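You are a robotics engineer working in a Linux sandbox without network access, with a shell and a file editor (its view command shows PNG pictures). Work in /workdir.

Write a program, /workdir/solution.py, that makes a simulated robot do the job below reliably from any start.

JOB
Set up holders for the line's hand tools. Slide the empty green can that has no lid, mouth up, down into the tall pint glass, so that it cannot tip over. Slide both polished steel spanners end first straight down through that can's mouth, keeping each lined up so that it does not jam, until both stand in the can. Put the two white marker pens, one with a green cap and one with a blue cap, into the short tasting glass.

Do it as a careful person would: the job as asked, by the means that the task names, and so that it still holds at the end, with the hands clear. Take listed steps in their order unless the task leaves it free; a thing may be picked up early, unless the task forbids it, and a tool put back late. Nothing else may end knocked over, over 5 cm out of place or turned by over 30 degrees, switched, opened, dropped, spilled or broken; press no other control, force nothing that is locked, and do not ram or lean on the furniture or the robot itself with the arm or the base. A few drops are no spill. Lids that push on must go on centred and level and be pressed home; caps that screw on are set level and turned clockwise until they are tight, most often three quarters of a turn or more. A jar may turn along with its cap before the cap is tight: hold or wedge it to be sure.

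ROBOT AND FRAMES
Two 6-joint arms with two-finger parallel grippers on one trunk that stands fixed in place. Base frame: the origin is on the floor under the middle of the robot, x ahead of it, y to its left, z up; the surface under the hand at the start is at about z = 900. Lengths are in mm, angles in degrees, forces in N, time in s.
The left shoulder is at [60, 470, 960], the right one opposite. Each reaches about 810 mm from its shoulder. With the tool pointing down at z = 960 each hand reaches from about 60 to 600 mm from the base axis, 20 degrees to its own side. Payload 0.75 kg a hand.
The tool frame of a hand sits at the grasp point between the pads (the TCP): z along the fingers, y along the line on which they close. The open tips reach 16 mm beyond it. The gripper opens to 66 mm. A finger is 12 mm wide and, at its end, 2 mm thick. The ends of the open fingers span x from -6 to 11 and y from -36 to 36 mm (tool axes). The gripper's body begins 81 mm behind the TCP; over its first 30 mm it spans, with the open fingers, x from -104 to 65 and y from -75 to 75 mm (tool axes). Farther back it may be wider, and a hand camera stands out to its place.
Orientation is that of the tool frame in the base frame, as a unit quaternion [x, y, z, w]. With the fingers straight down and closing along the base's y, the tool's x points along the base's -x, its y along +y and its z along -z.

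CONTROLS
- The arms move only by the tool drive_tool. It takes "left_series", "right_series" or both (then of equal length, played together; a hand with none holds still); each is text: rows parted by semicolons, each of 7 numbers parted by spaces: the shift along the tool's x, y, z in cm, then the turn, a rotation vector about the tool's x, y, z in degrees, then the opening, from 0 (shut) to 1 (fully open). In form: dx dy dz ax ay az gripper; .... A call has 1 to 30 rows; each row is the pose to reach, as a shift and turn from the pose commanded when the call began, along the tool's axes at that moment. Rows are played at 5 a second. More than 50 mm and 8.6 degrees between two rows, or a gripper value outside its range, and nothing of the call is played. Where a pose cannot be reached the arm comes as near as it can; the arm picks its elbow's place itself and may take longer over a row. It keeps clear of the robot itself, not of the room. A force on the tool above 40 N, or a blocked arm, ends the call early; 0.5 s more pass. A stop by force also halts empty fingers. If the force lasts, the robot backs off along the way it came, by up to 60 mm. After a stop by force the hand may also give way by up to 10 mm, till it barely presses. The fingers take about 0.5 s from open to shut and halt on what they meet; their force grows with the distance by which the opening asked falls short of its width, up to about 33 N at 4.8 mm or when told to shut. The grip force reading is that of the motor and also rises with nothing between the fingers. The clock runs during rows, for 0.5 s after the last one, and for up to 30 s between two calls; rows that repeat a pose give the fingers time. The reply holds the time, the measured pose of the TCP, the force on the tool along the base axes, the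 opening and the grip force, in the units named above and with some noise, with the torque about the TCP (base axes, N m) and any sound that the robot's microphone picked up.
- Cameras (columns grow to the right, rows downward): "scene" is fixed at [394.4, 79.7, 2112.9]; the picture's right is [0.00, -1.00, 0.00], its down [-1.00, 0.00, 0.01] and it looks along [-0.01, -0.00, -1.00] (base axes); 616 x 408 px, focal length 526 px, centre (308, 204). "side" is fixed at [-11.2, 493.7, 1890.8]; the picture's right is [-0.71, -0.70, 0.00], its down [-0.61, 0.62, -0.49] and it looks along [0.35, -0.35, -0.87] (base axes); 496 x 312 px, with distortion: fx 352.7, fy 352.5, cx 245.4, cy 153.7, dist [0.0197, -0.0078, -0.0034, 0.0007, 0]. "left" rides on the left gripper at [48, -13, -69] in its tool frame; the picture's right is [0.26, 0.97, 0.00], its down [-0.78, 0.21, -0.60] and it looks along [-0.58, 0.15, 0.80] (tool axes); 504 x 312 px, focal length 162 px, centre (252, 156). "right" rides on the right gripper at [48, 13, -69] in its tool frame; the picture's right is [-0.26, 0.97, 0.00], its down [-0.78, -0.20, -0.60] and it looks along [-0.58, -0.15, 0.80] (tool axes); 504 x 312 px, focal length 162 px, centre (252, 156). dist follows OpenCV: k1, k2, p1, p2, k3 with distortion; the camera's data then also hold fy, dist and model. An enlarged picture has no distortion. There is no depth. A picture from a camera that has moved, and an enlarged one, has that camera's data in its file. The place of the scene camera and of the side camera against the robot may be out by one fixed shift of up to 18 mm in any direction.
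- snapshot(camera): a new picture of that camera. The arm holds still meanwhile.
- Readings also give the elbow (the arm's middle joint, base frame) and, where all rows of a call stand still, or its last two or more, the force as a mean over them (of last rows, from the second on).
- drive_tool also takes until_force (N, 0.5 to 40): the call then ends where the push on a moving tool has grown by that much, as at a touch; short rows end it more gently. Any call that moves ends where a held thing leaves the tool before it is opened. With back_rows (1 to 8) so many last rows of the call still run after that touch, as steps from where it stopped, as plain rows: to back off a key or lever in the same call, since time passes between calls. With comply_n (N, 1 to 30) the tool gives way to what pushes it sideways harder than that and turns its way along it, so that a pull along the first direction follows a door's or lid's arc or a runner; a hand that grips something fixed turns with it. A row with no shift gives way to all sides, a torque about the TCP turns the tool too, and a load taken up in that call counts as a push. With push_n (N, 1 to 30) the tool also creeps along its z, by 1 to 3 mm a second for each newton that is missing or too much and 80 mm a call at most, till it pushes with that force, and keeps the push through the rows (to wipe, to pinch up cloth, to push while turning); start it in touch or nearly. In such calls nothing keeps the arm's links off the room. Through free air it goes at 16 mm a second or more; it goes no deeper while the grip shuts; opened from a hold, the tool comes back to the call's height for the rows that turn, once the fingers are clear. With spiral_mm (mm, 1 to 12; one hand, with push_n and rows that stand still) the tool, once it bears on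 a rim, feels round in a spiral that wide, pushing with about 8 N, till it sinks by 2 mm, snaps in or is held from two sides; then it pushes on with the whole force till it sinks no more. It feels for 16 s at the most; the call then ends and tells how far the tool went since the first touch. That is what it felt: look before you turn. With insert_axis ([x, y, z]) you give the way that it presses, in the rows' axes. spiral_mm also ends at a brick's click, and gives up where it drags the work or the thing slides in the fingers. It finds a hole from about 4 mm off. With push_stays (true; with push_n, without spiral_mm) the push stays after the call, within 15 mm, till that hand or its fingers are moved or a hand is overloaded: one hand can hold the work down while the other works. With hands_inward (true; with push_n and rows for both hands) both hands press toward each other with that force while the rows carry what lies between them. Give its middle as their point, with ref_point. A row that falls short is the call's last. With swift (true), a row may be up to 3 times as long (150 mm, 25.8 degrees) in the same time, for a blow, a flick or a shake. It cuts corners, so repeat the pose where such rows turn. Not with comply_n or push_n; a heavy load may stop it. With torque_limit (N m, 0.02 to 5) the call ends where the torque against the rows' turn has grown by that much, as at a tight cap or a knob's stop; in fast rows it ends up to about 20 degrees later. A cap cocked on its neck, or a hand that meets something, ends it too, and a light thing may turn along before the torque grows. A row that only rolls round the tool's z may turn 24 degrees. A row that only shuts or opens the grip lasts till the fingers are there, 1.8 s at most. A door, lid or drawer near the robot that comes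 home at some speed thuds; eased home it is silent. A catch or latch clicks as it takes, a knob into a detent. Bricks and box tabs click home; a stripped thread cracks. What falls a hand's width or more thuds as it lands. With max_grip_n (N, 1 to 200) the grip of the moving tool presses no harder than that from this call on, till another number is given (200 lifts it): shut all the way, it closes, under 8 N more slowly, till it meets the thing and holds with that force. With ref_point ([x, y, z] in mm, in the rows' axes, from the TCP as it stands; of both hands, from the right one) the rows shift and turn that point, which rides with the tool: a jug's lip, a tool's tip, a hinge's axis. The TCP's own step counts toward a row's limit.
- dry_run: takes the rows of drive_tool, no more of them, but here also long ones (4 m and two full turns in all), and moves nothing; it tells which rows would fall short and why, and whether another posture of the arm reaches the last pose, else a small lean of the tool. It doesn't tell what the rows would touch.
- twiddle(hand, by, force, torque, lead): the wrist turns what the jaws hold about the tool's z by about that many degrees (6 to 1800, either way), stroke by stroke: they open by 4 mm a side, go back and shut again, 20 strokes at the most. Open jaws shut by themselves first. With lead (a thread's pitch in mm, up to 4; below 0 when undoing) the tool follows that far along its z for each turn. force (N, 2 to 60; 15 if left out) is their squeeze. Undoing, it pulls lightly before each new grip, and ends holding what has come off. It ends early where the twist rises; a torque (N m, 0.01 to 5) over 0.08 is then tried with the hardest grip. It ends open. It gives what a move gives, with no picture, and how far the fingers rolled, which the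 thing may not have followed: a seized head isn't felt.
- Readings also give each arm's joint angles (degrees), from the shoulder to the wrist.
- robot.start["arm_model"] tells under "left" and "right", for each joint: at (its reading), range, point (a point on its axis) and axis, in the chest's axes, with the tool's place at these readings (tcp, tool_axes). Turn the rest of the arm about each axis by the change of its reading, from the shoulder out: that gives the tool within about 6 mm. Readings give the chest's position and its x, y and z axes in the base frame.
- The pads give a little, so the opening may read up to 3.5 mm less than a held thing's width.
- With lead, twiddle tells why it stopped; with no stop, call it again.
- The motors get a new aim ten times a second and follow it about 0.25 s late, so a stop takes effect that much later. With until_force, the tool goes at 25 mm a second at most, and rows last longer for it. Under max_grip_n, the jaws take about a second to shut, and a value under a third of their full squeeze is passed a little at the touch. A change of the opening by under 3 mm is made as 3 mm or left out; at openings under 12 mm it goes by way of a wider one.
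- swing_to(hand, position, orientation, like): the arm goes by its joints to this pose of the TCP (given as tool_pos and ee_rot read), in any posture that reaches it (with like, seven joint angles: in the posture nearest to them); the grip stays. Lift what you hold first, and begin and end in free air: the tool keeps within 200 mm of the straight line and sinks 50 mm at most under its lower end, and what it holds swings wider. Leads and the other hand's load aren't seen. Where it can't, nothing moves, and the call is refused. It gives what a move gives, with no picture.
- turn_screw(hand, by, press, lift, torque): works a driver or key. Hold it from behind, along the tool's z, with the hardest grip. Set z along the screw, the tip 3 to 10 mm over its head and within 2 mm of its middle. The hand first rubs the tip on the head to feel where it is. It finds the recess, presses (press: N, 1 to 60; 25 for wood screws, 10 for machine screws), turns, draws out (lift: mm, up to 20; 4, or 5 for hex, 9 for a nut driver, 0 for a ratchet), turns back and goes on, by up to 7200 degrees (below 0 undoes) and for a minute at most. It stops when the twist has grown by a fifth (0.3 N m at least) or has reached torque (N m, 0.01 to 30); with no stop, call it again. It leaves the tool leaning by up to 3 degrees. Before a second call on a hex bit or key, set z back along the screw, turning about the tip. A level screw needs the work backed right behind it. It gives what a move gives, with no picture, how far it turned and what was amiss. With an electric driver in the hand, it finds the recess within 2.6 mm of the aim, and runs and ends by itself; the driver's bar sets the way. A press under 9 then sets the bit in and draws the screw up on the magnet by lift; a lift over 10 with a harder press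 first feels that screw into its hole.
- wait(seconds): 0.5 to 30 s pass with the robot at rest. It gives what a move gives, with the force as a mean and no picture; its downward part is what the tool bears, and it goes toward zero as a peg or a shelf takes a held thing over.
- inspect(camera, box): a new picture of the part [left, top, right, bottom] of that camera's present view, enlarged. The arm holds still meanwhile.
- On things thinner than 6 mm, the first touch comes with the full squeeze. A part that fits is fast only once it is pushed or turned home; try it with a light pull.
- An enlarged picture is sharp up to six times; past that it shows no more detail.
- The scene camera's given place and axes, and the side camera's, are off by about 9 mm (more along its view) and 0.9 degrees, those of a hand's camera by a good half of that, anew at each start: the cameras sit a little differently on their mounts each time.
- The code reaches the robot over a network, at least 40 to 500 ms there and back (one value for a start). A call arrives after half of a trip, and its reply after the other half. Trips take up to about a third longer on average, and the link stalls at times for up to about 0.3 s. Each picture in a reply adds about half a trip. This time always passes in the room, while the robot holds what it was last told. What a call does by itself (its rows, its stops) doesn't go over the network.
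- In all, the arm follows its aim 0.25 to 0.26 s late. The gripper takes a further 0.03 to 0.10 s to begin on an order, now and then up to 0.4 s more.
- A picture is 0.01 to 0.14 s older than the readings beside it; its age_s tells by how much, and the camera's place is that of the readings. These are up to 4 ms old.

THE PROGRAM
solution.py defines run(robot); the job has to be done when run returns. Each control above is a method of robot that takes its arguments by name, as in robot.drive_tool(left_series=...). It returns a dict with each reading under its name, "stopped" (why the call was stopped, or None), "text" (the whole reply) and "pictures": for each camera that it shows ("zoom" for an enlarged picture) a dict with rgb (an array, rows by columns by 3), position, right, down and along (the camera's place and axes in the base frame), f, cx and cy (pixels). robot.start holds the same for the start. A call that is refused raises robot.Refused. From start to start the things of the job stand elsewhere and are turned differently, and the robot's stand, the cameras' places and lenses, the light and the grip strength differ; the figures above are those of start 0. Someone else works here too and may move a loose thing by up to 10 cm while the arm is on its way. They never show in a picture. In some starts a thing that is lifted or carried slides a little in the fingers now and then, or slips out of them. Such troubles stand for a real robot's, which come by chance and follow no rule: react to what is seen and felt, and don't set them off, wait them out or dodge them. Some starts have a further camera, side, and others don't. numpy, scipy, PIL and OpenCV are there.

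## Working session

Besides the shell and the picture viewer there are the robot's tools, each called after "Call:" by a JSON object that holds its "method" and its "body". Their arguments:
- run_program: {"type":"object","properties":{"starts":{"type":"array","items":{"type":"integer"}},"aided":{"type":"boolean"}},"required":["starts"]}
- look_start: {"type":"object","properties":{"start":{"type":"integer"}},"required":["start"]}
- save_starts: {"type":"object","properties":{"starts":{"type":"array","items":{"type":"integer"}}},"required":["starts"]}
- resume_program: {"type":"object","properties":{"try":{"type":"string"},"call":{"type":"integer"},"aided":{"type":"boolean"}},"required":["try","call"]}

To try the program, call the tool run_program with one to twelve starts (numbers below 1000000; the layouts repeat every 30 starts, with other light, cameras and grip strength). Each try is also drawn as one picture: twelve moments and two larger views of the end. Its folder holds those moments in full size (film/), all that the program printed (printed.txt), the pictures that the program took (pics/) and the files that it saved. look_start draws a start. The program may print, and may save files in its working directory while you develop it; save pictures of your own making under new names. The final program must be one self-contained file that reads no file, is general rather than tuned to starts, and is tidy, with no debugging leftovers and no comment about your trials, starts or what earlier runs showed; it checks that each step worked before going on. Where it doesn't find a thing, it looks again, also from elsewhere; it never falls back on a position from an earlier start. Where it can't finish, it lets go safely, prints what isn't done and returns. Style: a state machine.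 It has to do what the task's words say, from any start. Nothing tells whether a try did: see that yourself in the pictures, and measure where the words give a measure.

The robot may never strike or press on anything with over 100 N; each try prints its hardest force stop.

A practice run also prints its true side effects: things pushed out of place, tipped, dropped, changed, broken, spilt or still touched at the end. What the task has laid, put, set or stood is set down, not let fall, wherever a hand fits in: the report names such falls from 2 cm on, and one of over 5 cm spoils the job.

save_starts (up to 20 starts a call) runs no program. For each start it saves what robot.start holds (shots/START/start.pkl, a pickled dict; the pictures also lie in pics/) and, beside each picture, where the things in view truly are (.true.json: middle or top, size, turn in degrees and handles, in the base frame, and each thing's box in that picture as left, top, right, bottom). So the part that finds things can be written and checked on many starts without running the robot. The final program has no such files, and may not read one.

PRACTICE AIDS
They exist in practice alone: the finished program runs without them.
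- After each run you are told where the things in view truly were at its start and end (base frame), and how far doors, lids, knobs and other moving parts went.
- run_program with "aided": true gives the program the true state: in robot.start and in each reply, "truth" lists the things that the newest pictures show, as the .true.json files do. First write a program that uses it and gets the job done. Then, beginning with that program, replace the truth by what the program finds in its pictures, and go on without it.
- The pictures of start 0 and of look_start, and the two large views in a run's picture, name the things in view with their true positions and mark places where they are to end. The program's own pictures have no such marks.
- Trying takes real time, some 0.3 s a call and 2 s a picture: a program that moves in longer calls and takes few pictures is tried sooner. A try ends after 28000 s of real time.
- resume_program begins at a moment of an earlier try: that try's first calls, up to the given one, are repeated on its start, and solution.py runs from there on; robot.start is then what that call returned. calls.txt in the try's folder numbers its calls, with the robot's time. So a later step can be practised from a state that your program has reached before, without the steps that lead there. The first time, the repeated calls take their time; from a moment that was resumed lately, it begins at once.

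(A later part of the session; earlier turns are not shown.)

View /workdir/view/a.png

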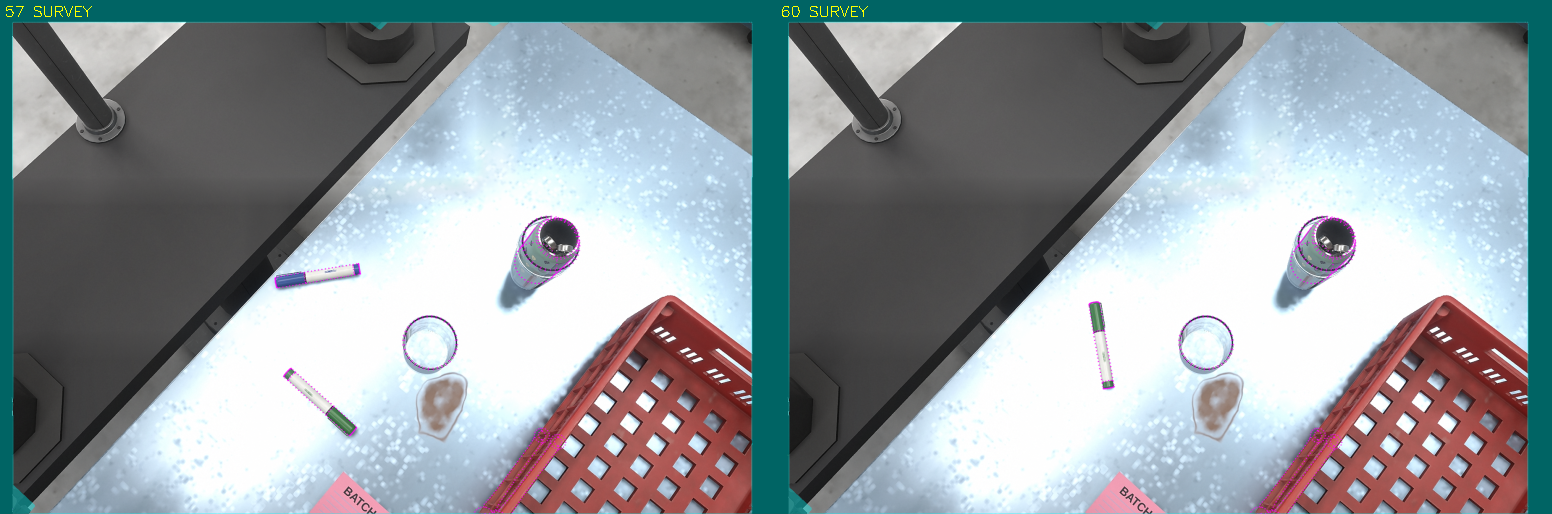

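```bash
cd /workdir && wc -l src/*.py && cat src/00_head.py src/10_geometry.py src/20_arm.py
```

```text
   15 src/00_head.py
  140 src/10_geometry.py
  244 src/20_arm.py
  187 src/30_cameras.py
  151 src/40_things.py
  235 src/50_vision.py
  214 src/55_bench.py
  261 src/60_planner.py
  355 src/80_job.py
 1802 total
"""Sets up tool holders: can into pint glass, spanners into the can, pens into the tasting glass."""

import bisect
import collections
import copy
import enum
import itertools
import math
from dataclasses import dataclass, replace

import cv2
import numpy as np
from scipy.optimize import least_squares
from scipy.spatial.transform import Rotation

# ---------------------------------------------------------------- geometry

EX, EY, UP = np.eye(3)
CUBE = np.array(list(itertools.product((-1.0, 1.0), repeat=3)))
TABLE = 900.0


def unit(v):
    v = np.asarray(v, float)
    return v / np.linalg.norm(v, axis=-1, keepdims=True)


def turn(axis, degrees):
    """Matrix of a turn about a unit axis."""
    x, y, z = axis
    c, s = math.cos(math.radians(degrees)), math.sin(math.radians(degrees))
    k = 1 - c
    return np.array([[c + x * x * k, x * y * k - z * s, x * z * k + y * s],
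                     [x * y * k + z * s, c + y * y * k, y * z * k - x * s],
                     [x * z * k - y * s, y * z * k + x * s, c + z * z * k]])


def spin(vector):
    """Matrix of a rotation vector in degrees."""
    angle = math.sqrt(vector[0] ** 2 + vector[1] ** 2 + vector[2] ** 2)
    return turn(np.asarray(vector) / angle, angle) if angle > 1e-9 else np.eye(3)


def spin_of(matrix):
    return Rotation.from_matrix(matrix).as_rotvec(degrees=True)


def pose(position=(0, 0, 0), axes=None):
    matrix = np.eye(4)
    matrix[:3, 3] = position
    if axes is not None:
        matrix[:3, :3] = axes
    return matrix


def inverse(frame):
    return pose(-frame[:3, :3].T @ frame[:3, 3], frame[:3, :3].T)


def place(frame, points):
    """Points of a frame in the frame's parent."""
    return np.asarray(points, float) @ frame[:3, :3].T + frame[:3, 3]


def shifted(frame, shift):
    return pose(frame[:3, 3] + shift, frame[:3, :3])


def nudge(six):
    """Small pose from a shift and a rotation vector."""
    return pose(six[:3], spin(six[3:]))


def blend(a, b, share):
    """Pose on the straight way from a to b."""
    swivel = spin(spin_of(a[:3, :3] @ b[:3, :3].T) * (1 - share))
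    return pose(a[:3, 3] + (b[:3, 3] - a[:3, 3]) * share, swivel @ b[:3, :3])


def heading(degrees):
    return np.array([math.cos(math.radians(degrees)), math.sin(math.radians(degrees)), 0.0])


def bearing(v):
    return math.degrees(math.atan2(v[1], v[0]))


def wrap(degrees):
    return (degrees + 180) % 360 - 180


def angle_between(a, b):
    return math.degrees(math.acos(np.clip(unit(a) @ unit(b), -1, 1)))


def tool_axes(yaw, pitch, roll=0.0):
    """Fingers raised by pitch from straight down toward the heading yaw."""
    return turn(UP, yaw) @ turn(EY, 180 - pitch) @ turn(UP, roll)


class View:
    """A picture with the pose of its camera (axes: right, down, along).

    Its screens are point clouds whose hulls cover what the arms hide in it."""

    def __init__(self, rgb, frame, f, centre):
        self.rgb, self.frame, self.f, self.centre = rgb, frame, f, np.asarray(centre, float)
        self.screens = []

    @classmethod
    def of(cls, picture):
        axes = np.column_stack([picture["right"], picture["down"], picture["along"]])
        frame = pose(picture["position"], Rotation.from_matrix(axes).as_matrix())
        return cls(picture["rgb"], frame, picture["f"], (picture["cx"], picture["cy"]))

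    @property
    def eye(self):
        return self.frame[:3, 3]

    @property
    def size(self):
        return np.array(self.rgb.shape[1::-1], float)

    def moved(self, frame):
        other = copy.copy(self)
        other.frame = frame
        return other

    def project(self, points):
        local = (np.asarray(points, float) - self.eye) @ self.frame[:3, :3]
        return self.centre + self.f * local[..., :2] / np.maximum(local[..., 2:], 1e-3)

    def depth(self, points):
        return (points - self.eye) @ self.frame[:3, 2]

    def rays(self, pixels):
        flat = (np.asarray(pixels, float) - self.centre) / self.f
        return flat @ self.frame[:3, :2].T + self.frame[:3, 2]

    def on_level(self, pixels, z):
        rays = self.rays(pixels)
        return self.eye + rays * (z - self.eye[2]) / rays[..., 2:]

    def sample(self, image, points):
        """Values of an image of this view where a grid of points shows; 0 outside."""
        pixels = np.clip(self.project(points) - 0.5, -9, 9999).astype(np.float32)
        return cv2.remap(image, pixels[..., 0], pixels[..., 1], cv2.INTER_LINEAR)


def level_grid(low, high, step, z):
    """Points of a level rectangle; rows run along x, columns along y."""
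    x, y = np.meshgrid(np.arange(low[0], high[0], step), np.arange(low[1], high[1], step), indexing="ij")
    return np.stack([x, y, np.full_like(x, z)], -1)


# -------------------------------------------------------------------- arms

class Trouble(Exception):
    """A step did not go as it should."""


JOINTS = [0, 1, 3, 4, 5, 6]                     # readings that belong to the six joints
WRIST_TO_TOOL = turn(EY, 90)
FRICTION = np.array([0.10, 0.88, 0.32, 0.12, 0.17, 0.22])   # degrees that a moving joint trails
GIVE = np.array([0.0, 0.225, 0.10, 0.5, 0.5, 0.0])          # degrees of sag for a N m
ERROR_SPREAD = np.array([2.5] * 6 + [1.5, 1.5, 1.5, 0.15, 0.15, 0.01] + [3, 3, 6] + [0.45] * 3)


class Arm:
    """One arm. Poses are true poses; joint angles are those that the motors read."""

    def __init__(self, robot, name):
        self.robot, self.name = robot, name
        model = robot.start["arm_model"][name]
        points = np.array(model["point"]) + robot.start["chest position"]
        axes, at = np.array(model["axis"]), np.array(model["at"])
        tcp = np.array(model["tcp"]) + robot.start["chest position"]
        upper, fore = points[3] - points[1], points[5] - points[3]
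        self.shoulder = points[1]
        self.side = math.copysign(1, self.shoulder[1])
        self.lengths = [np.linalg.norm(v) for v in (upper, fore, tcp - points[5])]
        self.crank = math.degrees(math.atan2(upper[0], upper[2])) - at[1]
        self.signs = np.sign([axes[0, 2], 1, 1, axes[4] @ fore, 1, axes[6] @ (tcp - points[5])])
        self.limits = np.array(model["range"])[JOINTS]
        self.errors = np.zeros(len(ERROR_SPREAD))   # joint offsets, shoulder mount, camera mount
        self.read(robot.start)
        self.goal, self.command = self.q.copy(), self.read_pose(self.q)
        self.home = self.q.copy()
        self.direction = np.zeros(6)
        self.lead = np.array([-FRICTION, FRICTION])  # of each joint's command, going down and going up
        self.grip, self.load, self.lost = 1.0, 0.0, False
        self.lens = View.of(robot.start["pictures"][name])
        self.camera = inverse(self.command) @ self.lens.frame

    # kinematics

    def links(self, q):
        """Elbow, wrist and tool pose of the ideal arm."""
        a = q * self.signs
        waist = turn(UP, a[0])
        elbow = self.shoulder + waist @ turn(EY, a[1] + self.crank)[:, 2] * self.lengths[0]
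        fore = waist @ turn(EY, a[1] + a[2] - 90)
        wrist = elbow + fore[:, 0] * self.lengths[1]
        axes = fore @ turn(EX, a[3]) @ turn(EY, a[4]) @ turn(EX, a[5]) @ WRIST_TO_TOOL
        return elbow, wrist, pose(wrist + axes[:, 2] * self.lengths[2], axes)

    def read_pose(self, q):
        return self.links(q)[2]

    def mount(self, errors):
        return pose(self.shoulder) @ nudge(errors[6:12]) @ pose(-self.shoulder)

    def pose_at(self, q, errors=None):
        errors = self.errors if errors is None else errors
        return self.mount(errors) @ self.read_pose(q + errors[:6])

    def camera_frame(self, q, read_frame, errors=None):
        """True pose of the hand's camera, from the pose that came with its picture."""
        errors = self.errors if errors is None else errors
        return self.pose_at(q, errors) @ inverse(self.read_pose(q)) @ read_frame @ nudge(errors[12:])

    def posture(self, goal, margin=3.0):
        """The joint angles that reach a pose, or None. The wrist is always bent to the same side."""
        goal = inverse(self.mount(self.errors)) @ goal
        upper, fore, hand = self.lengths
        w = goal[:3, 3] - goal[:3, 2] * hand - self.shoulder
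        reach = np.linalg.norm(w)
        if not 150 < reach < upper + fore - 4 - margin:
            return None
        lean = math.degrees(math.atan2(math.hypot(w[0], w[1]), w[2])
                            - math.acos((upper ** 2 + reach ** 2 - fore ** 2) / (2 * upper * reach)))
        bend = math.degrees(math.acos((reach ** 2 - upper ** 2 - fore ** 2) / (2 * upper * fore)))
        m = (turn(UP, bearing(w)) @ turn(EY, lean + bend - 90)).T @ goal[:3, :3] @ WRIST_TO_TOOL.T
        wrist = np.degrees([math.atan2(m[1, 0], -m[2, 0]), math.acos(np.clip(m[0, 0], -1, 1)), math.atan2(m[0, 1], m[0, 2])])
        q = np.array([bearing(w), lean - self.crank, bend + self.crank, *wrist]) * self.signs - self.errors[:6]
        within = np.all(q > self.limits[:, 0] + margin) and np.all(q < self.limits[:, 1] - margin)
        return q if within and min(q[4], wrist[1]) > 2 * margin else None

    def through(self, q, goals, step, margin=3.0):
        """Postures along straight ways from a posture through some poses, or None."""
        path, begin = [q], self.pose_at(q)
        for goal in goals:
            count = max(1, math.ceil(np.linalg.norm(goal[:3, 3] - begin[:3, 3]) / step),
                        math.ceil(np.linalg.norm(spin_of(goal[:3, :3] @ begin[:3, :3].T)) * 3 / step))
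            for i in range(1, count + 1):
                path.append(self.posture(goal if i == count else blend(begin, goal, i / count), margin))
                if path[-1] is None or np.abs(path[-1] - path[-2]).max() > 60:
                    return None
            begin = goal
        return path[1:]

    def sag(self, q):
        """Degrees by which gravity holds each joint off its command."""
        elbow, wrist, tool = self.links(q)
        a = q * self.signs
        fore = turn(UP, a[0]) @ turn(EY, a[1] + a[2] - 90)
        hinges = {1: (self.shoulder, fore[:, 1]), 2: (elbow, fore[:, 1]),
                  3: (wrist, fore[:, 0] * self.signs[3]), 4: (wrist, fore @ turn(EX, a[3])[:, 1])}
        masses = [((self.shoulder + elbow) / 2, 0.8, 1), ((elbow + wrist) / 2, 0.75, 2),
                  (0.6 * wrist + 0.4 * tool[:3, 3], 0.75, 4), (tool[:3, 3], self.load, 4)]
        torque = np.zeros(6)
        for j, (point, axis) in hinges.items():
            lever = sum(mass * (centre - point) for centre, mass, last in masses if last >= j)
            torque[j] = 0.00981 * (lever[0] * axis[1] - lever[1] * axis[0])
        return GIVE * torque

    def strain(self, q):
        """Grows where the arm is imprecise: stretched out, with a straight wrist, near a joint's end."""
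        reach = np.linalg.norm(self.links(q)[1] - self.shoulder)
        wrist = min(q[4], q[4] + self.errors[4])
        room = min((q - self.limits[:, 0]).min(), (self.limits[:, 1] - q).min())
        return max(0, (reach - 555) / 20) ** 2 + max(0, (16 - wrist) / 7) ** 2 + max(0, (8 - room) / 4) ** 2

    # readings and moves

    def read(self, reply):
        self.q = np.array(reply[self.name + "_joint angles"])[JOINTS]
        self.opening = reply[self.name + "_opening"]
        self.stopped = reply["stopped"]
        tcp = self.read_pose(self.q)[:3, 3]
        slope = np.array([self.read_pose(self.q + step)[:3, 3] - tcp for step in np.eye(6)[:3]]).T
        self.q[:3] += np.linalg.solve(slope.T @ slope + 0.3 * np.eye(3), slope.T @ (reply[self.name + "_tool_pos"] - tcp))

    @property
    def pose(self):
        return self.pose_at(self.q)

    @property
    def eye_frame(self):
        return self.pose @ self.camera @ nudge(self.errors[12:])

    def wait(self, seconds=0.5):
        self.read(self.robot.wait(seconds=seconds))

    def aim(self, q, direction):
        """The pose to command so that the soft joints come to q, moving in that direction."""
        q = q - self.sag(q) + self.lead.mean(0) + direction * (self.lead[1] - self.lead[0]) / 2
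        return self.read_pose(np.clip(q, self.limits[:, 0] + 0.5, self.limits[:, 1] - 0.5))

    def let_be(self):
        """Makes the place where the arm has got to its goal."""
        self.goal, self.direction = self.q.copy(), np.zeros(6)

    def take_stock(self):
        """Rows are steps from the last command, which a stop leaves unknown: this gives the arm a known one."""
        self.wait()
        self.let_be()
        self.command = self.aim(self.q, self.direction)
        try:
            self.read(self.robot.swing_to(hand=self.name, position=self.command[:3, 3].tolist(),
                                          orientation=Rotation.from_matrix(self.command[:3, :3]).as_quat().tolist(),
                                          like=np.insert(self.q, 2, 0).tolist()))
            self.lost = bool(self.stopped)
        except self.robot.Refused:
            self.lost = True

    def play(self, aims, **options):
        """Drives through poses of the ideal arm, in as many rows and calls as it takes."""
        rows, last = [], self.command
        for aim in aims:
            way = inverse(last) @ aim
            count = max(1, math.ceil(np.linalg.norm(way[:3, 3]) / 45),
                        math.ceil(np.linalg.norm(spin_of(way[:3, :3])) / 8))
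            rows += [blend(last, aim, (i + 1) / count) for i in range(count)]
            last = aim
        for first in range(0, len(rows), 30):
            batch = rows[first:first + 30]
            steps = [inverse(self.command) @ row for row in batch]
            series = ";".join(" ".join(f"{x:.4f}" for x in (*(step[:3, 3] / 10), *spin_of(step[:3, :3]), self.grip))
                              for step in steps)
            try:
                self.read(self.robot.drive_tool(**{self.name + "_series": series}, **options))
            except self.robot.Refused as refusal:
                raise Trouble(f"a move of the {self.name} arm was refused: {refusal}") from None
            if self.stopped:
                self.lost = True
                raise Trouble(f"the {self.name} arm was stopped: {self.stopped}")
            self.command = batch[-1]

    def follow(self, path):
        """Goes through closely spaced postures, leading each joint by its friction, then eases off."""
        aims, last = [], self.q
        for q in path:
            self.direction = np.where(np.abs(q - last) > 0.04, np.sign(q - last), 0.0)
            aims.append(self.aim(q, self.direction))
            last = q
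        self.goal = last
        self.play(aims + [aims[-1]] * 2 + [self.aim(last, 0.5 * self.direction)])

    def swing(self, stops, pace=1.0):
        """Goes by the joints from posture to posture, easing in and out."""
        self.lead = np.array([-FRICTION, FRICTION])
        fine = np.vstack([self.q] + [np.linspace(a, b, 13)[1:] for a, b in zip([self.q] + stops, stops)])
        poses = [self.read_pose(q) for q in fine]
        efforts = [max(np.linalg.norm(b[:3, 3] - a[:3, 3]) / 40, np.linalg.norm(spin_of(b[:3, :3] @ a[:3, :3].T)) / 7.5,
                       np.abs(r - q).max() / 12) for a, b, q, r in zip(poses, poses[1:], fine, fine[1:])]
        done = np.append(0, np.cumsum(efforts))
        count = math.ceil(done[-1] / pace) + 3
        speeds = np.minimum(1, np.minimum(np.arange(1, count + 1), np.arange(count, 0, -1)) / 3)
        marks = np.cumsum(speeds) / speeds.sum() * done[-1]
        self.follow(np.column_stack([np.interp(marks, done, joint) for joint in fine.T]))
        if np.linalg.norm(self.miss()) > 25 or np.abs(self.goal - self.q).max() > 25:
            self.lost = True
            raise Trouble(f"the {self.name} arm did not get where it was sent")

    def rest(self):
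        """Takes the lead off the joints, so that they do not creep on."""
        self.direction = np.zeros(6)
        self.play([self.aim(self.goal, self.direction)])

    def miss(self, point=(0, 0, 0)):
        """What a point of the tool's frame still lacks of its goal."""
        return place(self.pose_at(self.goal), point) - place(self.pose, point)

    def settle(self, within=1.0, point=(0, 0, 0), tries=5):
        """Corrects in free air till a point of the tool is that near its goal; tells whether it is."""
        for _ in range(tries):
            if np.linalg.norm(self.miss(point)) < within:
                return True
            gap = self.goal - self.q
            for row, way in enumerate((-1, 1)):
                self.lead[row] += np.where(self.direction == way, np.clip(0.6 * gap, -0.4, 0.4), 0.0)
            self.direction = np.where(np.abs(gap) > [0.05, 0.05, 0.06, 0.2, 0.12, 0.2], np.sign(gap), 0.0)
            self.play([self.aim(self.goal, self.direction)] * 3 + [self.aim(self.goal, 0.5 * self.direction)])
        return np.linalg.norm(self.miss(point)) < within

    def glide(self, *goals, step=15.0):
        """Moves the tool straight from pose to pose, by step mm in a row."""
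        path = self.through(self.goal, goals, step, margin=1.0)
        if path is None:
            raise Trouble(f"the {self.name} arm cannot go straight on from here")
        self.follow(path)

    def set_grip(self, width, force=200):
        """Opens to a width in mm, or shuts with that force when the width is 0."""
        self.grip = min(width / 66, 1.0)
        self.play([self.command] * (7 if width == 0 else 3), max_grip_n=force)
```

```bash
cd /workdir && cat src/80_job.py
```

```text
# ------------------------------------------------------------------ the job

State = enum.Enum("State", "CALIBRATE SURVEY SEARCH CHOOSE APPROACH GRASP CARRY ALIGN INSERT RELEASE VERIFY "
                           "RECOVER SET_DOWN FINISH DONE")
MOST_ATTEMPTS = 8       # picks for the things of one kind
MOST_RETRIES = 5        # new goes at its holder with a thing in hand


class Job:
    """The state machine: each state is the method of its name, and returns the next state."""

    def __init__(self, robot):
        self.arms = [Arm(robot, name) for name in ("left", "right")]
        self.cameras = Cameras(robot, self.arms)
        self.bench = Bench()
        self.planner = Planner(self.arms, self.bench)
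        self.worker, self.watcher = self.arms
        self.thing = self.pick = self.put = None    # the thing being moved, as it lay, and the plans for it
        self.seat = self.hold = None                # the hold as it was made, and as last seen; None with an empty hand
        self.way_out = []                           # poses by which the worker gets back into free air
        self.lookouts = []                          # headings from which the watcher has looked at this thing
        self.glints = 0                             # how many a spanner in the can has shown
        self.attempts = collections.Counter()
        self.retries = self.setbacks = 0
        self.calibrated, self.given_up = False, []

    def step(self, state):
        try:
            return getattr(self, state.name.lower())()
        except (Trouble, self.cameras.robot.Refused) as trouble:
            print(f"{state.name.lower()}: {trouble}")
            self.setbacks += 1
            return State.RECOVER if self.setbacks < 6 else State.FINISH

    # helpers

    @property
    def handling(self):
        return HANDLING[self.thing.kind]

    @property
    def grip(self):
        return self.handling.grips[self.pick.hold.top]

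    @property
    def holder(self):
        return self.bench.holder_for(self.thing.kind)

    @property
    def held(self):
        return self.hold.thing.moved(self.worker.pose)

    def other(self, arm):
        return self.arms[1 - self.arms.index(arm)]

    def travel(self, arm, goal):
        """Takes an arm to a posture, clear of the things and of the other arm."""
        other = self.other(arm)
        hold = self.hold if arm is self.worker else None
        if np.abs(goal - arm.goal).max() > 0.01:
            avoid = arm_points(other, other.q, riders(None if hold else self.hold))
            arm.swing(self.planner.route(arm, goal, hold, avoid), 0.7 if hold else 1.0)
            arm.rest()

    def go_home(self):
        for arm in sorted(self.arms, key=lambda arm: arm is self.worker):
            self.travel(arm, arm.home)

    def leave(self):
        """Takes the worker along its way out."""
        while self.way_out:
            self.worker.glide(self.way_out.pop(0), step=8)

    def let_go(self, width):
        self.hold, self.worker.load = None, 0.0
        self.worker.set_grip(width)
        if self.worker.opening < width - 6:
            raise Trouble("the fingers did not open")

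    def check_hold(self):
        if self.worker.opening < 0.5 * self.grip.widths[0]:
            raise Trouble(f"the {self.thing.kind.name} has slipped out of the fingers")

    def update_hold(self, views):
        """Measures how the thing sits in the fingers, by the worker's camera and some views; tells whether it can."""
        arm = self.worker
        views = [*views, self.cameras.close_up(self.held.around(20), arm)]
        arm.wait()
        self.check_hold()
        thing = self.seat.thing.moved(arm.pose)
        grip = pose(place(thing.frame, self.grip.spot), axes_along(thing.axis, arm.pose[:3, 2]))
        seen = sight_held(thing, grip, views, [self.holder])
        if seen:
            self.hold = Hold(seen, arm.pose, self.hold.top)
        return seen is not None

    def plan_put(self, near=None):
        self.put = self.planner.put_for(self.worker, self.hold, self.holder, self.bench.inside(self.thing.kind), near)
        if self.put is None:
            raise Trouble(f"held like this, the {self.thing.kind.name} cannot be got into the {self.holder.kind.name}")

    def try_again(self, state, reason):
        print(f"{self.thing.kind.name}: {reason}")
        self.retries += 1
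        self.leave()
        return state if self.retries <= MOST_RETRIES else State.SET_DOWN

    # states

    def calibrate(self):
        """Both hands look at the bench from several postures, to learn where they truly are."""
        overview, glimpses = self.cameras.overview(), []
        for outward in (0, 8, -8):
            for arm in self.arms:
                for q in CALIBRATION_POSTURES + [outward, 0, 0, 0, 0, 0]:
                    arm.swing([q])
                    arm.rest()
                    glimpses.append(self.cameras.glimpse(arm))
                arm.swing([arm.home])
            good = [arm for arm, _, _ in self.cameras.calibrate(overview, glimpses)]
            if min(map(good.count, self.arms)) >= 5:
                self.calibrated = True
                return State.SURVEY
        print("the hands' cameras could not be matched with the overhead camera")
        return State.FINISH

    def survey(self):
        """With both arms at home, finds all things from overhead."""
        self.go_home()
        view = self.cameras.overview()
        self.bench.recheck(view)
        self.bench.search(view, self.bench.missing() + [SPANNER, PEN])
        self.bench.note_clutter(view)
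        return State.CHOOSE if self.bench.missing() == self.given_up or not self.bench.missing() else State.SEARCH

    def search(self):
        """Looks for what is missing: from overhead with an arm moved aside, and through that arm's camera."""
        for arm in self.arms:
            for q in SEARCH_POSTURES:
                for camera in (arm, None):
                    if self.bench.missing():
                        self.travel(arm, q)
                        self.bench.search(self.cameras.overview(camera), self.bench.missing())
            self.travel(arm, arm.home)
        self.given_up = self.bench.missing()
        return State.CHOOSE

    def choose(self):
        """Takes the next thing in the job's order, and plans its transfer."""
        for kind in HOLDER_FOR:
            holder = self.bench.holder_for(kind)
            if holder is None or self.attempts[kind] >= MOST_ATTEMPTS or (kind is SPANNER and not self.bench.inside(CAN)):
                continue
            self.planner.blocked_lanes = []
            plans = [(*self.planner.transfer(thing, holder, self.bench.inside(kind)), thing) for thing in self.bench.waiting(kind)]
            self.pick, _, self.thing = min(plans, key=lambda plan: plan[1], default=(None, None, None))
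            if self.pick:
                self.worker, self.watcher = self.pick.arm, self.other(self.pick.arm)
                self.attempts[kind] += 1
                self.retries = self.setbacks = 0
                self.put, self.lookouts = None, []
                return State.APPROACH
        return State.FINISH

    def approach(self):
        """Brings the open fingers round the thing, checking its place before each move."""
        arm, kind = self.worker, self.thing.kind
        self.travel(arm, self.pick.hover)
        arm.grip = self.pick.width / 66
        for station, step, within in ((1, 12, 1.2), (2, 4, 2.8 if kind is SPANNER else 1.2)):
            for camera in (None, arm) if kind is CAN else (arm, None):
                seen = self.bench.confirm(self.thing, [self.cameras.close_up(self.thing.around(12), camera)])
                if seen:
                    break
            else:
                raise Trouble(f"the {kind.name} is no longer where it was")
            self.pick = self.pick.moved(seen.frame @ inverse(self.thing.frame))
            self.thing = seen
            arm.glide(self.pick.way[station - 1], step=4)
            self.way_out = self.pick.way[station - 1::-1]
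            arm.glide(self.pick.way[station], step=step)
            arm.settle(within, TIP, 5 if station == 1 else 2)
        return State.GRASP

    def grasp(self):
        """Shuts the fingers, lifts the thing, and checks by the opening that they hold it."""
        arm, kind = self.worker, self.thing.kind
        arm.set_grip(0, self.handling.force)
        if not self.grip.widths[0] < arm.opening < self.grip.widths[1]:
            self.planner.failed_grips[kind, self.pick.hold.top] += 1
            raise Trouble(f"the fingers shut to {arm.opening:.0f} mm, which is no good grip on the {kind.name}")
        self.seat = self.hold = Hold(self.pick.hold.thing.moved(self.pick.way[-1]), arm.pose, self.pick.hold.top)
        arm.load = self.handling.mass
        self.bench.take(self.thing)
        self.way_out = [self.pick.lift]
        self.leave()
        self.check_hold()
        return State.CARRY

    def carry(self):
        """Takes the thing upright over its holder, and the other hand to where it sees both."""
        self.travel(self.watcher, self.watcher.home)
        self.plan_put()
        self.travel(self.worker, self.put.above)
        self.check_hold()
        avoid = np.vstack([arm_points(self.worker, q, riders(self.hold)) for q in self.put.path])
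        lookout = self.planner.lookout(self.watcher, self.holder.end() + 55 * UP, self.put.yaw, avoid, self.lookouts)
        if lookout is not None:
            self.travel(self.watcher, lookout)
            self.lookouts.append(bearing(self.holder.end() - self.watcher.eye_frame[:3, 3]))
        return State.ALIGN

    def align(self):
        """Measures thing and holder together and corrects, first well above the mouth and then just over it."""
        arm, kind, station = self.worker, self.thing.kind, 0
        for _ in range(7):
            span = np.vstack([self.holder.end() - 20 * UP + 48 * CUBE, self.held.top + 25 * CUBE])
            views = [self.cameras.close_up(span, camera) for camera in (self.watcher, None)]
            if not self.update_hold(views):
                return self.try_again(State.CARRY, "it is not seen in the fingers")
            if not self.bench.confirm(self.holder, views, [self.held]):
                self.find_holder()
                return self.try_again(State.CARRY, "its holder is not where it was")
            self.plan_put(arm.q)
            if np.abs(self.put.above - arm.q).max() > 30:
                return self.try_again(State.CARRY, "it takes another posture")
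            wanted = self.hold.thing.moved(self.put.way[station])
            if np.linalg.norm((wanted.foot - self.held.foot) * [1, 1, 0.3]) < 3 and angle_between(wanted.axis, self.held.axis) < 3:
                if station == 1:
                    return State.INSERT
                station = 1
            if wanted.foot[2] > self.held.foot[2] + 6:
                arm.glide(shifted(arm.pose, (wanted.foot - self.held.foot) * UP), step=6)
            arm.glide(self.put.way[station], step=6)
            self.way_out = self.put.way[:1]
            arm.settle(1.5, self.hold.foot)
        return self.try_again(State.CARRY, "it does not come into line")

    def find_holder(self):
        """Looks for the holder round where it was."""
        holder = self.holder
        around = holder.centre + [150, 150, 80] * CUBE
        self.bench.replace(holder)
        for camera in (None, self.watcher):
            self.bench.search(self.cameras.close_up(around, camera), [holder.kind])
            if self.holder:
                return
        self.bench.replace(None, holder)
        raise Trouble(f"the {holder.kind.name} is not to be seen")

    def insert(self):
        """Slides the thing down in short moves, and backs out if the hand stays behind."""
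        arm, way = self.worker, self.put.way
        floor = self.hold.thing.moved(way[-1]).foot[2]
        for begin, end, stride in ((way[1], way[2], 9), (way[2], way[3], 14)):
            count = math.ceil(np.linalg.norm(end[:3, 3] - begin[:3, 3]) / stride)
            for i in range(count):
                arm.glide(blend(begin, end, (i + 1) / count), step=4)
                self.check_hold()
                if arm.miss(self.hold.foot)[2] < -9:
                    if self.held.foot[2] - floor < 15:
                        arm.glide(shifted(arm.pose, -3 * UP))
                        return State.RELEASE
                    self.planner.blocked_lanes.append((self.hold.thing.moved(way[1]).foot - self.holder.end()) * [1, 1, 0])
                    self.way_out = way[2::-1] if begin is way[2] else way[1::-1]
                    return self.try_again(State.ALIGN, "it met something on its way down")
        return State.RELEASE

    def release(self):
        """Opens the fingers and draws them back; from the can they first have to rise over its neck."""
        here, back = self.worker.pose, heading(self.put.yaw + 180)
        steps = [(0, 50), (45, 70)] if self.thing.kind is CAN else [(28, 8), (60, 45)]
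        self.way_out = [shifted(here, away * back + up * UP) for away, up in steps]
        self.bench.put_in(self.hold.thing.moved(self.put.way[-1]))
        self.let_go(self.grip.after)
        self.leave()
        self.worker.grip = 1.0
        return State.VERIFY

    def verify(self):
        """With the worker out of the way, looks whether the thing stands in its holder."""
        kind = self.thing.kind
        *earlier, expected = self.bench.inside(kind)
        self.travel(self.worker, self.worker.home)
        views = [self.cameras.close_up(self.holder.end() + 60 * CUBE, camera) for camera in (None, self.watcher)]
        if kind is CAN:
            if not self.bench.confirm(expected, views):
                self.bench.replace(expected)
        elif holder := self.bench.confirm(self.holder, views):
            if kind is PEN:
                self.bench.stow(PEN, {pen.colour: pen for pen in earlier + pens_in(holder, views)}.values())
            else:
                glints = glints_in(holder, views[0])
                self.bench.stow(SPANNER, earlier)
                if len(glints) > 60 + self.glints * len(earlier):
                    self.bench.put_in(expected if earlier else spanner_in(holder, glints))
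                    self.glints = len(glints) / (len(earlier) + 1)
        if len(self.bench.inside(kind)) <= len(earlier):
            print(f"{kind.name}: it is not seen in its holder")
        return State.SURVEY

    def recover(self):
        """Gets the worker back into free air. A thing that it still holds is to be put back."""
        for arm in self.arms:
            arm.wait()
            if arm.lost:
                arm.take_stock()
        if not self.calibrated:
            return State.CALIBRATE
        if self.hold and self.worker.opening > 0.5 * self.grip.widths[0]:
            self.leave()
            return State.SET_DOWN
        if self.hold and self.put and np.linalg.norm((self.held.foot - self.holder.end())[:2]) < self.holder.kind.bore:
            return State.RELEASE        # it has slipped out right over its holder
        if self.worker.grip == 0:
            self.let_go(self.pick.width)
        self.leave()
        self.worker.grip = 1.0
        return State.SURVEY

    def set_down(self):
        """Puts the thing back where it was taken from."""
        arm = self.worker
        self.travel(self.watcher, self.watcher.home)
        down = self.thing.frame @ inverse(self.hold.thing.frame)
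        down = shifted(down, max(0, TABLE - place(down, finger_points(arm.opening))[:, 2].min()) * UP)
        if arm.posture(down) is None or arm.posture(shifted(down, HOVER * UP)) is None:
            down = self.pick.way[-1]
        self.travel(arm, arm.posture(shifted(down, HOVER * UP)))
        self.way_out = [shifted(down, HOVER * UP)]
        arm.glide(down, step=6)
        self.way_out = [down @ inverse(self.pick.way[-1]) @ at for at in self.pick.way[1::-1]]
        self.let_go(self.pick.width)
        self.bench.replace(None, self.thing)
        self.leave()
        arm.grip = 1.0
        return State.SURVEY

    def finish(self):
        """Clears the hands, and tells what is not done."""
        for action in [self.set_down, self.go_home] if self.hold else [self.go_home]:
            try:
                action()
            except (Trouble, self.cameras.robot.Refused) as trouble:
                print(f"finish: {trouble}")
        undone = [f"{COUNT[kind] - len(self.bench.inside(kind))} {kind.name}(s) not in the {holder.name}"
                  for kind, holder in HOLDER_FOR.items() if len(self.bench.inside(kind)) < COUNT[kind]]
        print("not done: " + "; ".join(undone) if undone else "done")
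        return State.DONE


def run(robot):
    job, state = Job(robot), State.CALIBRATE
    while state is not State.DONE:
        state = job.step(state)
```

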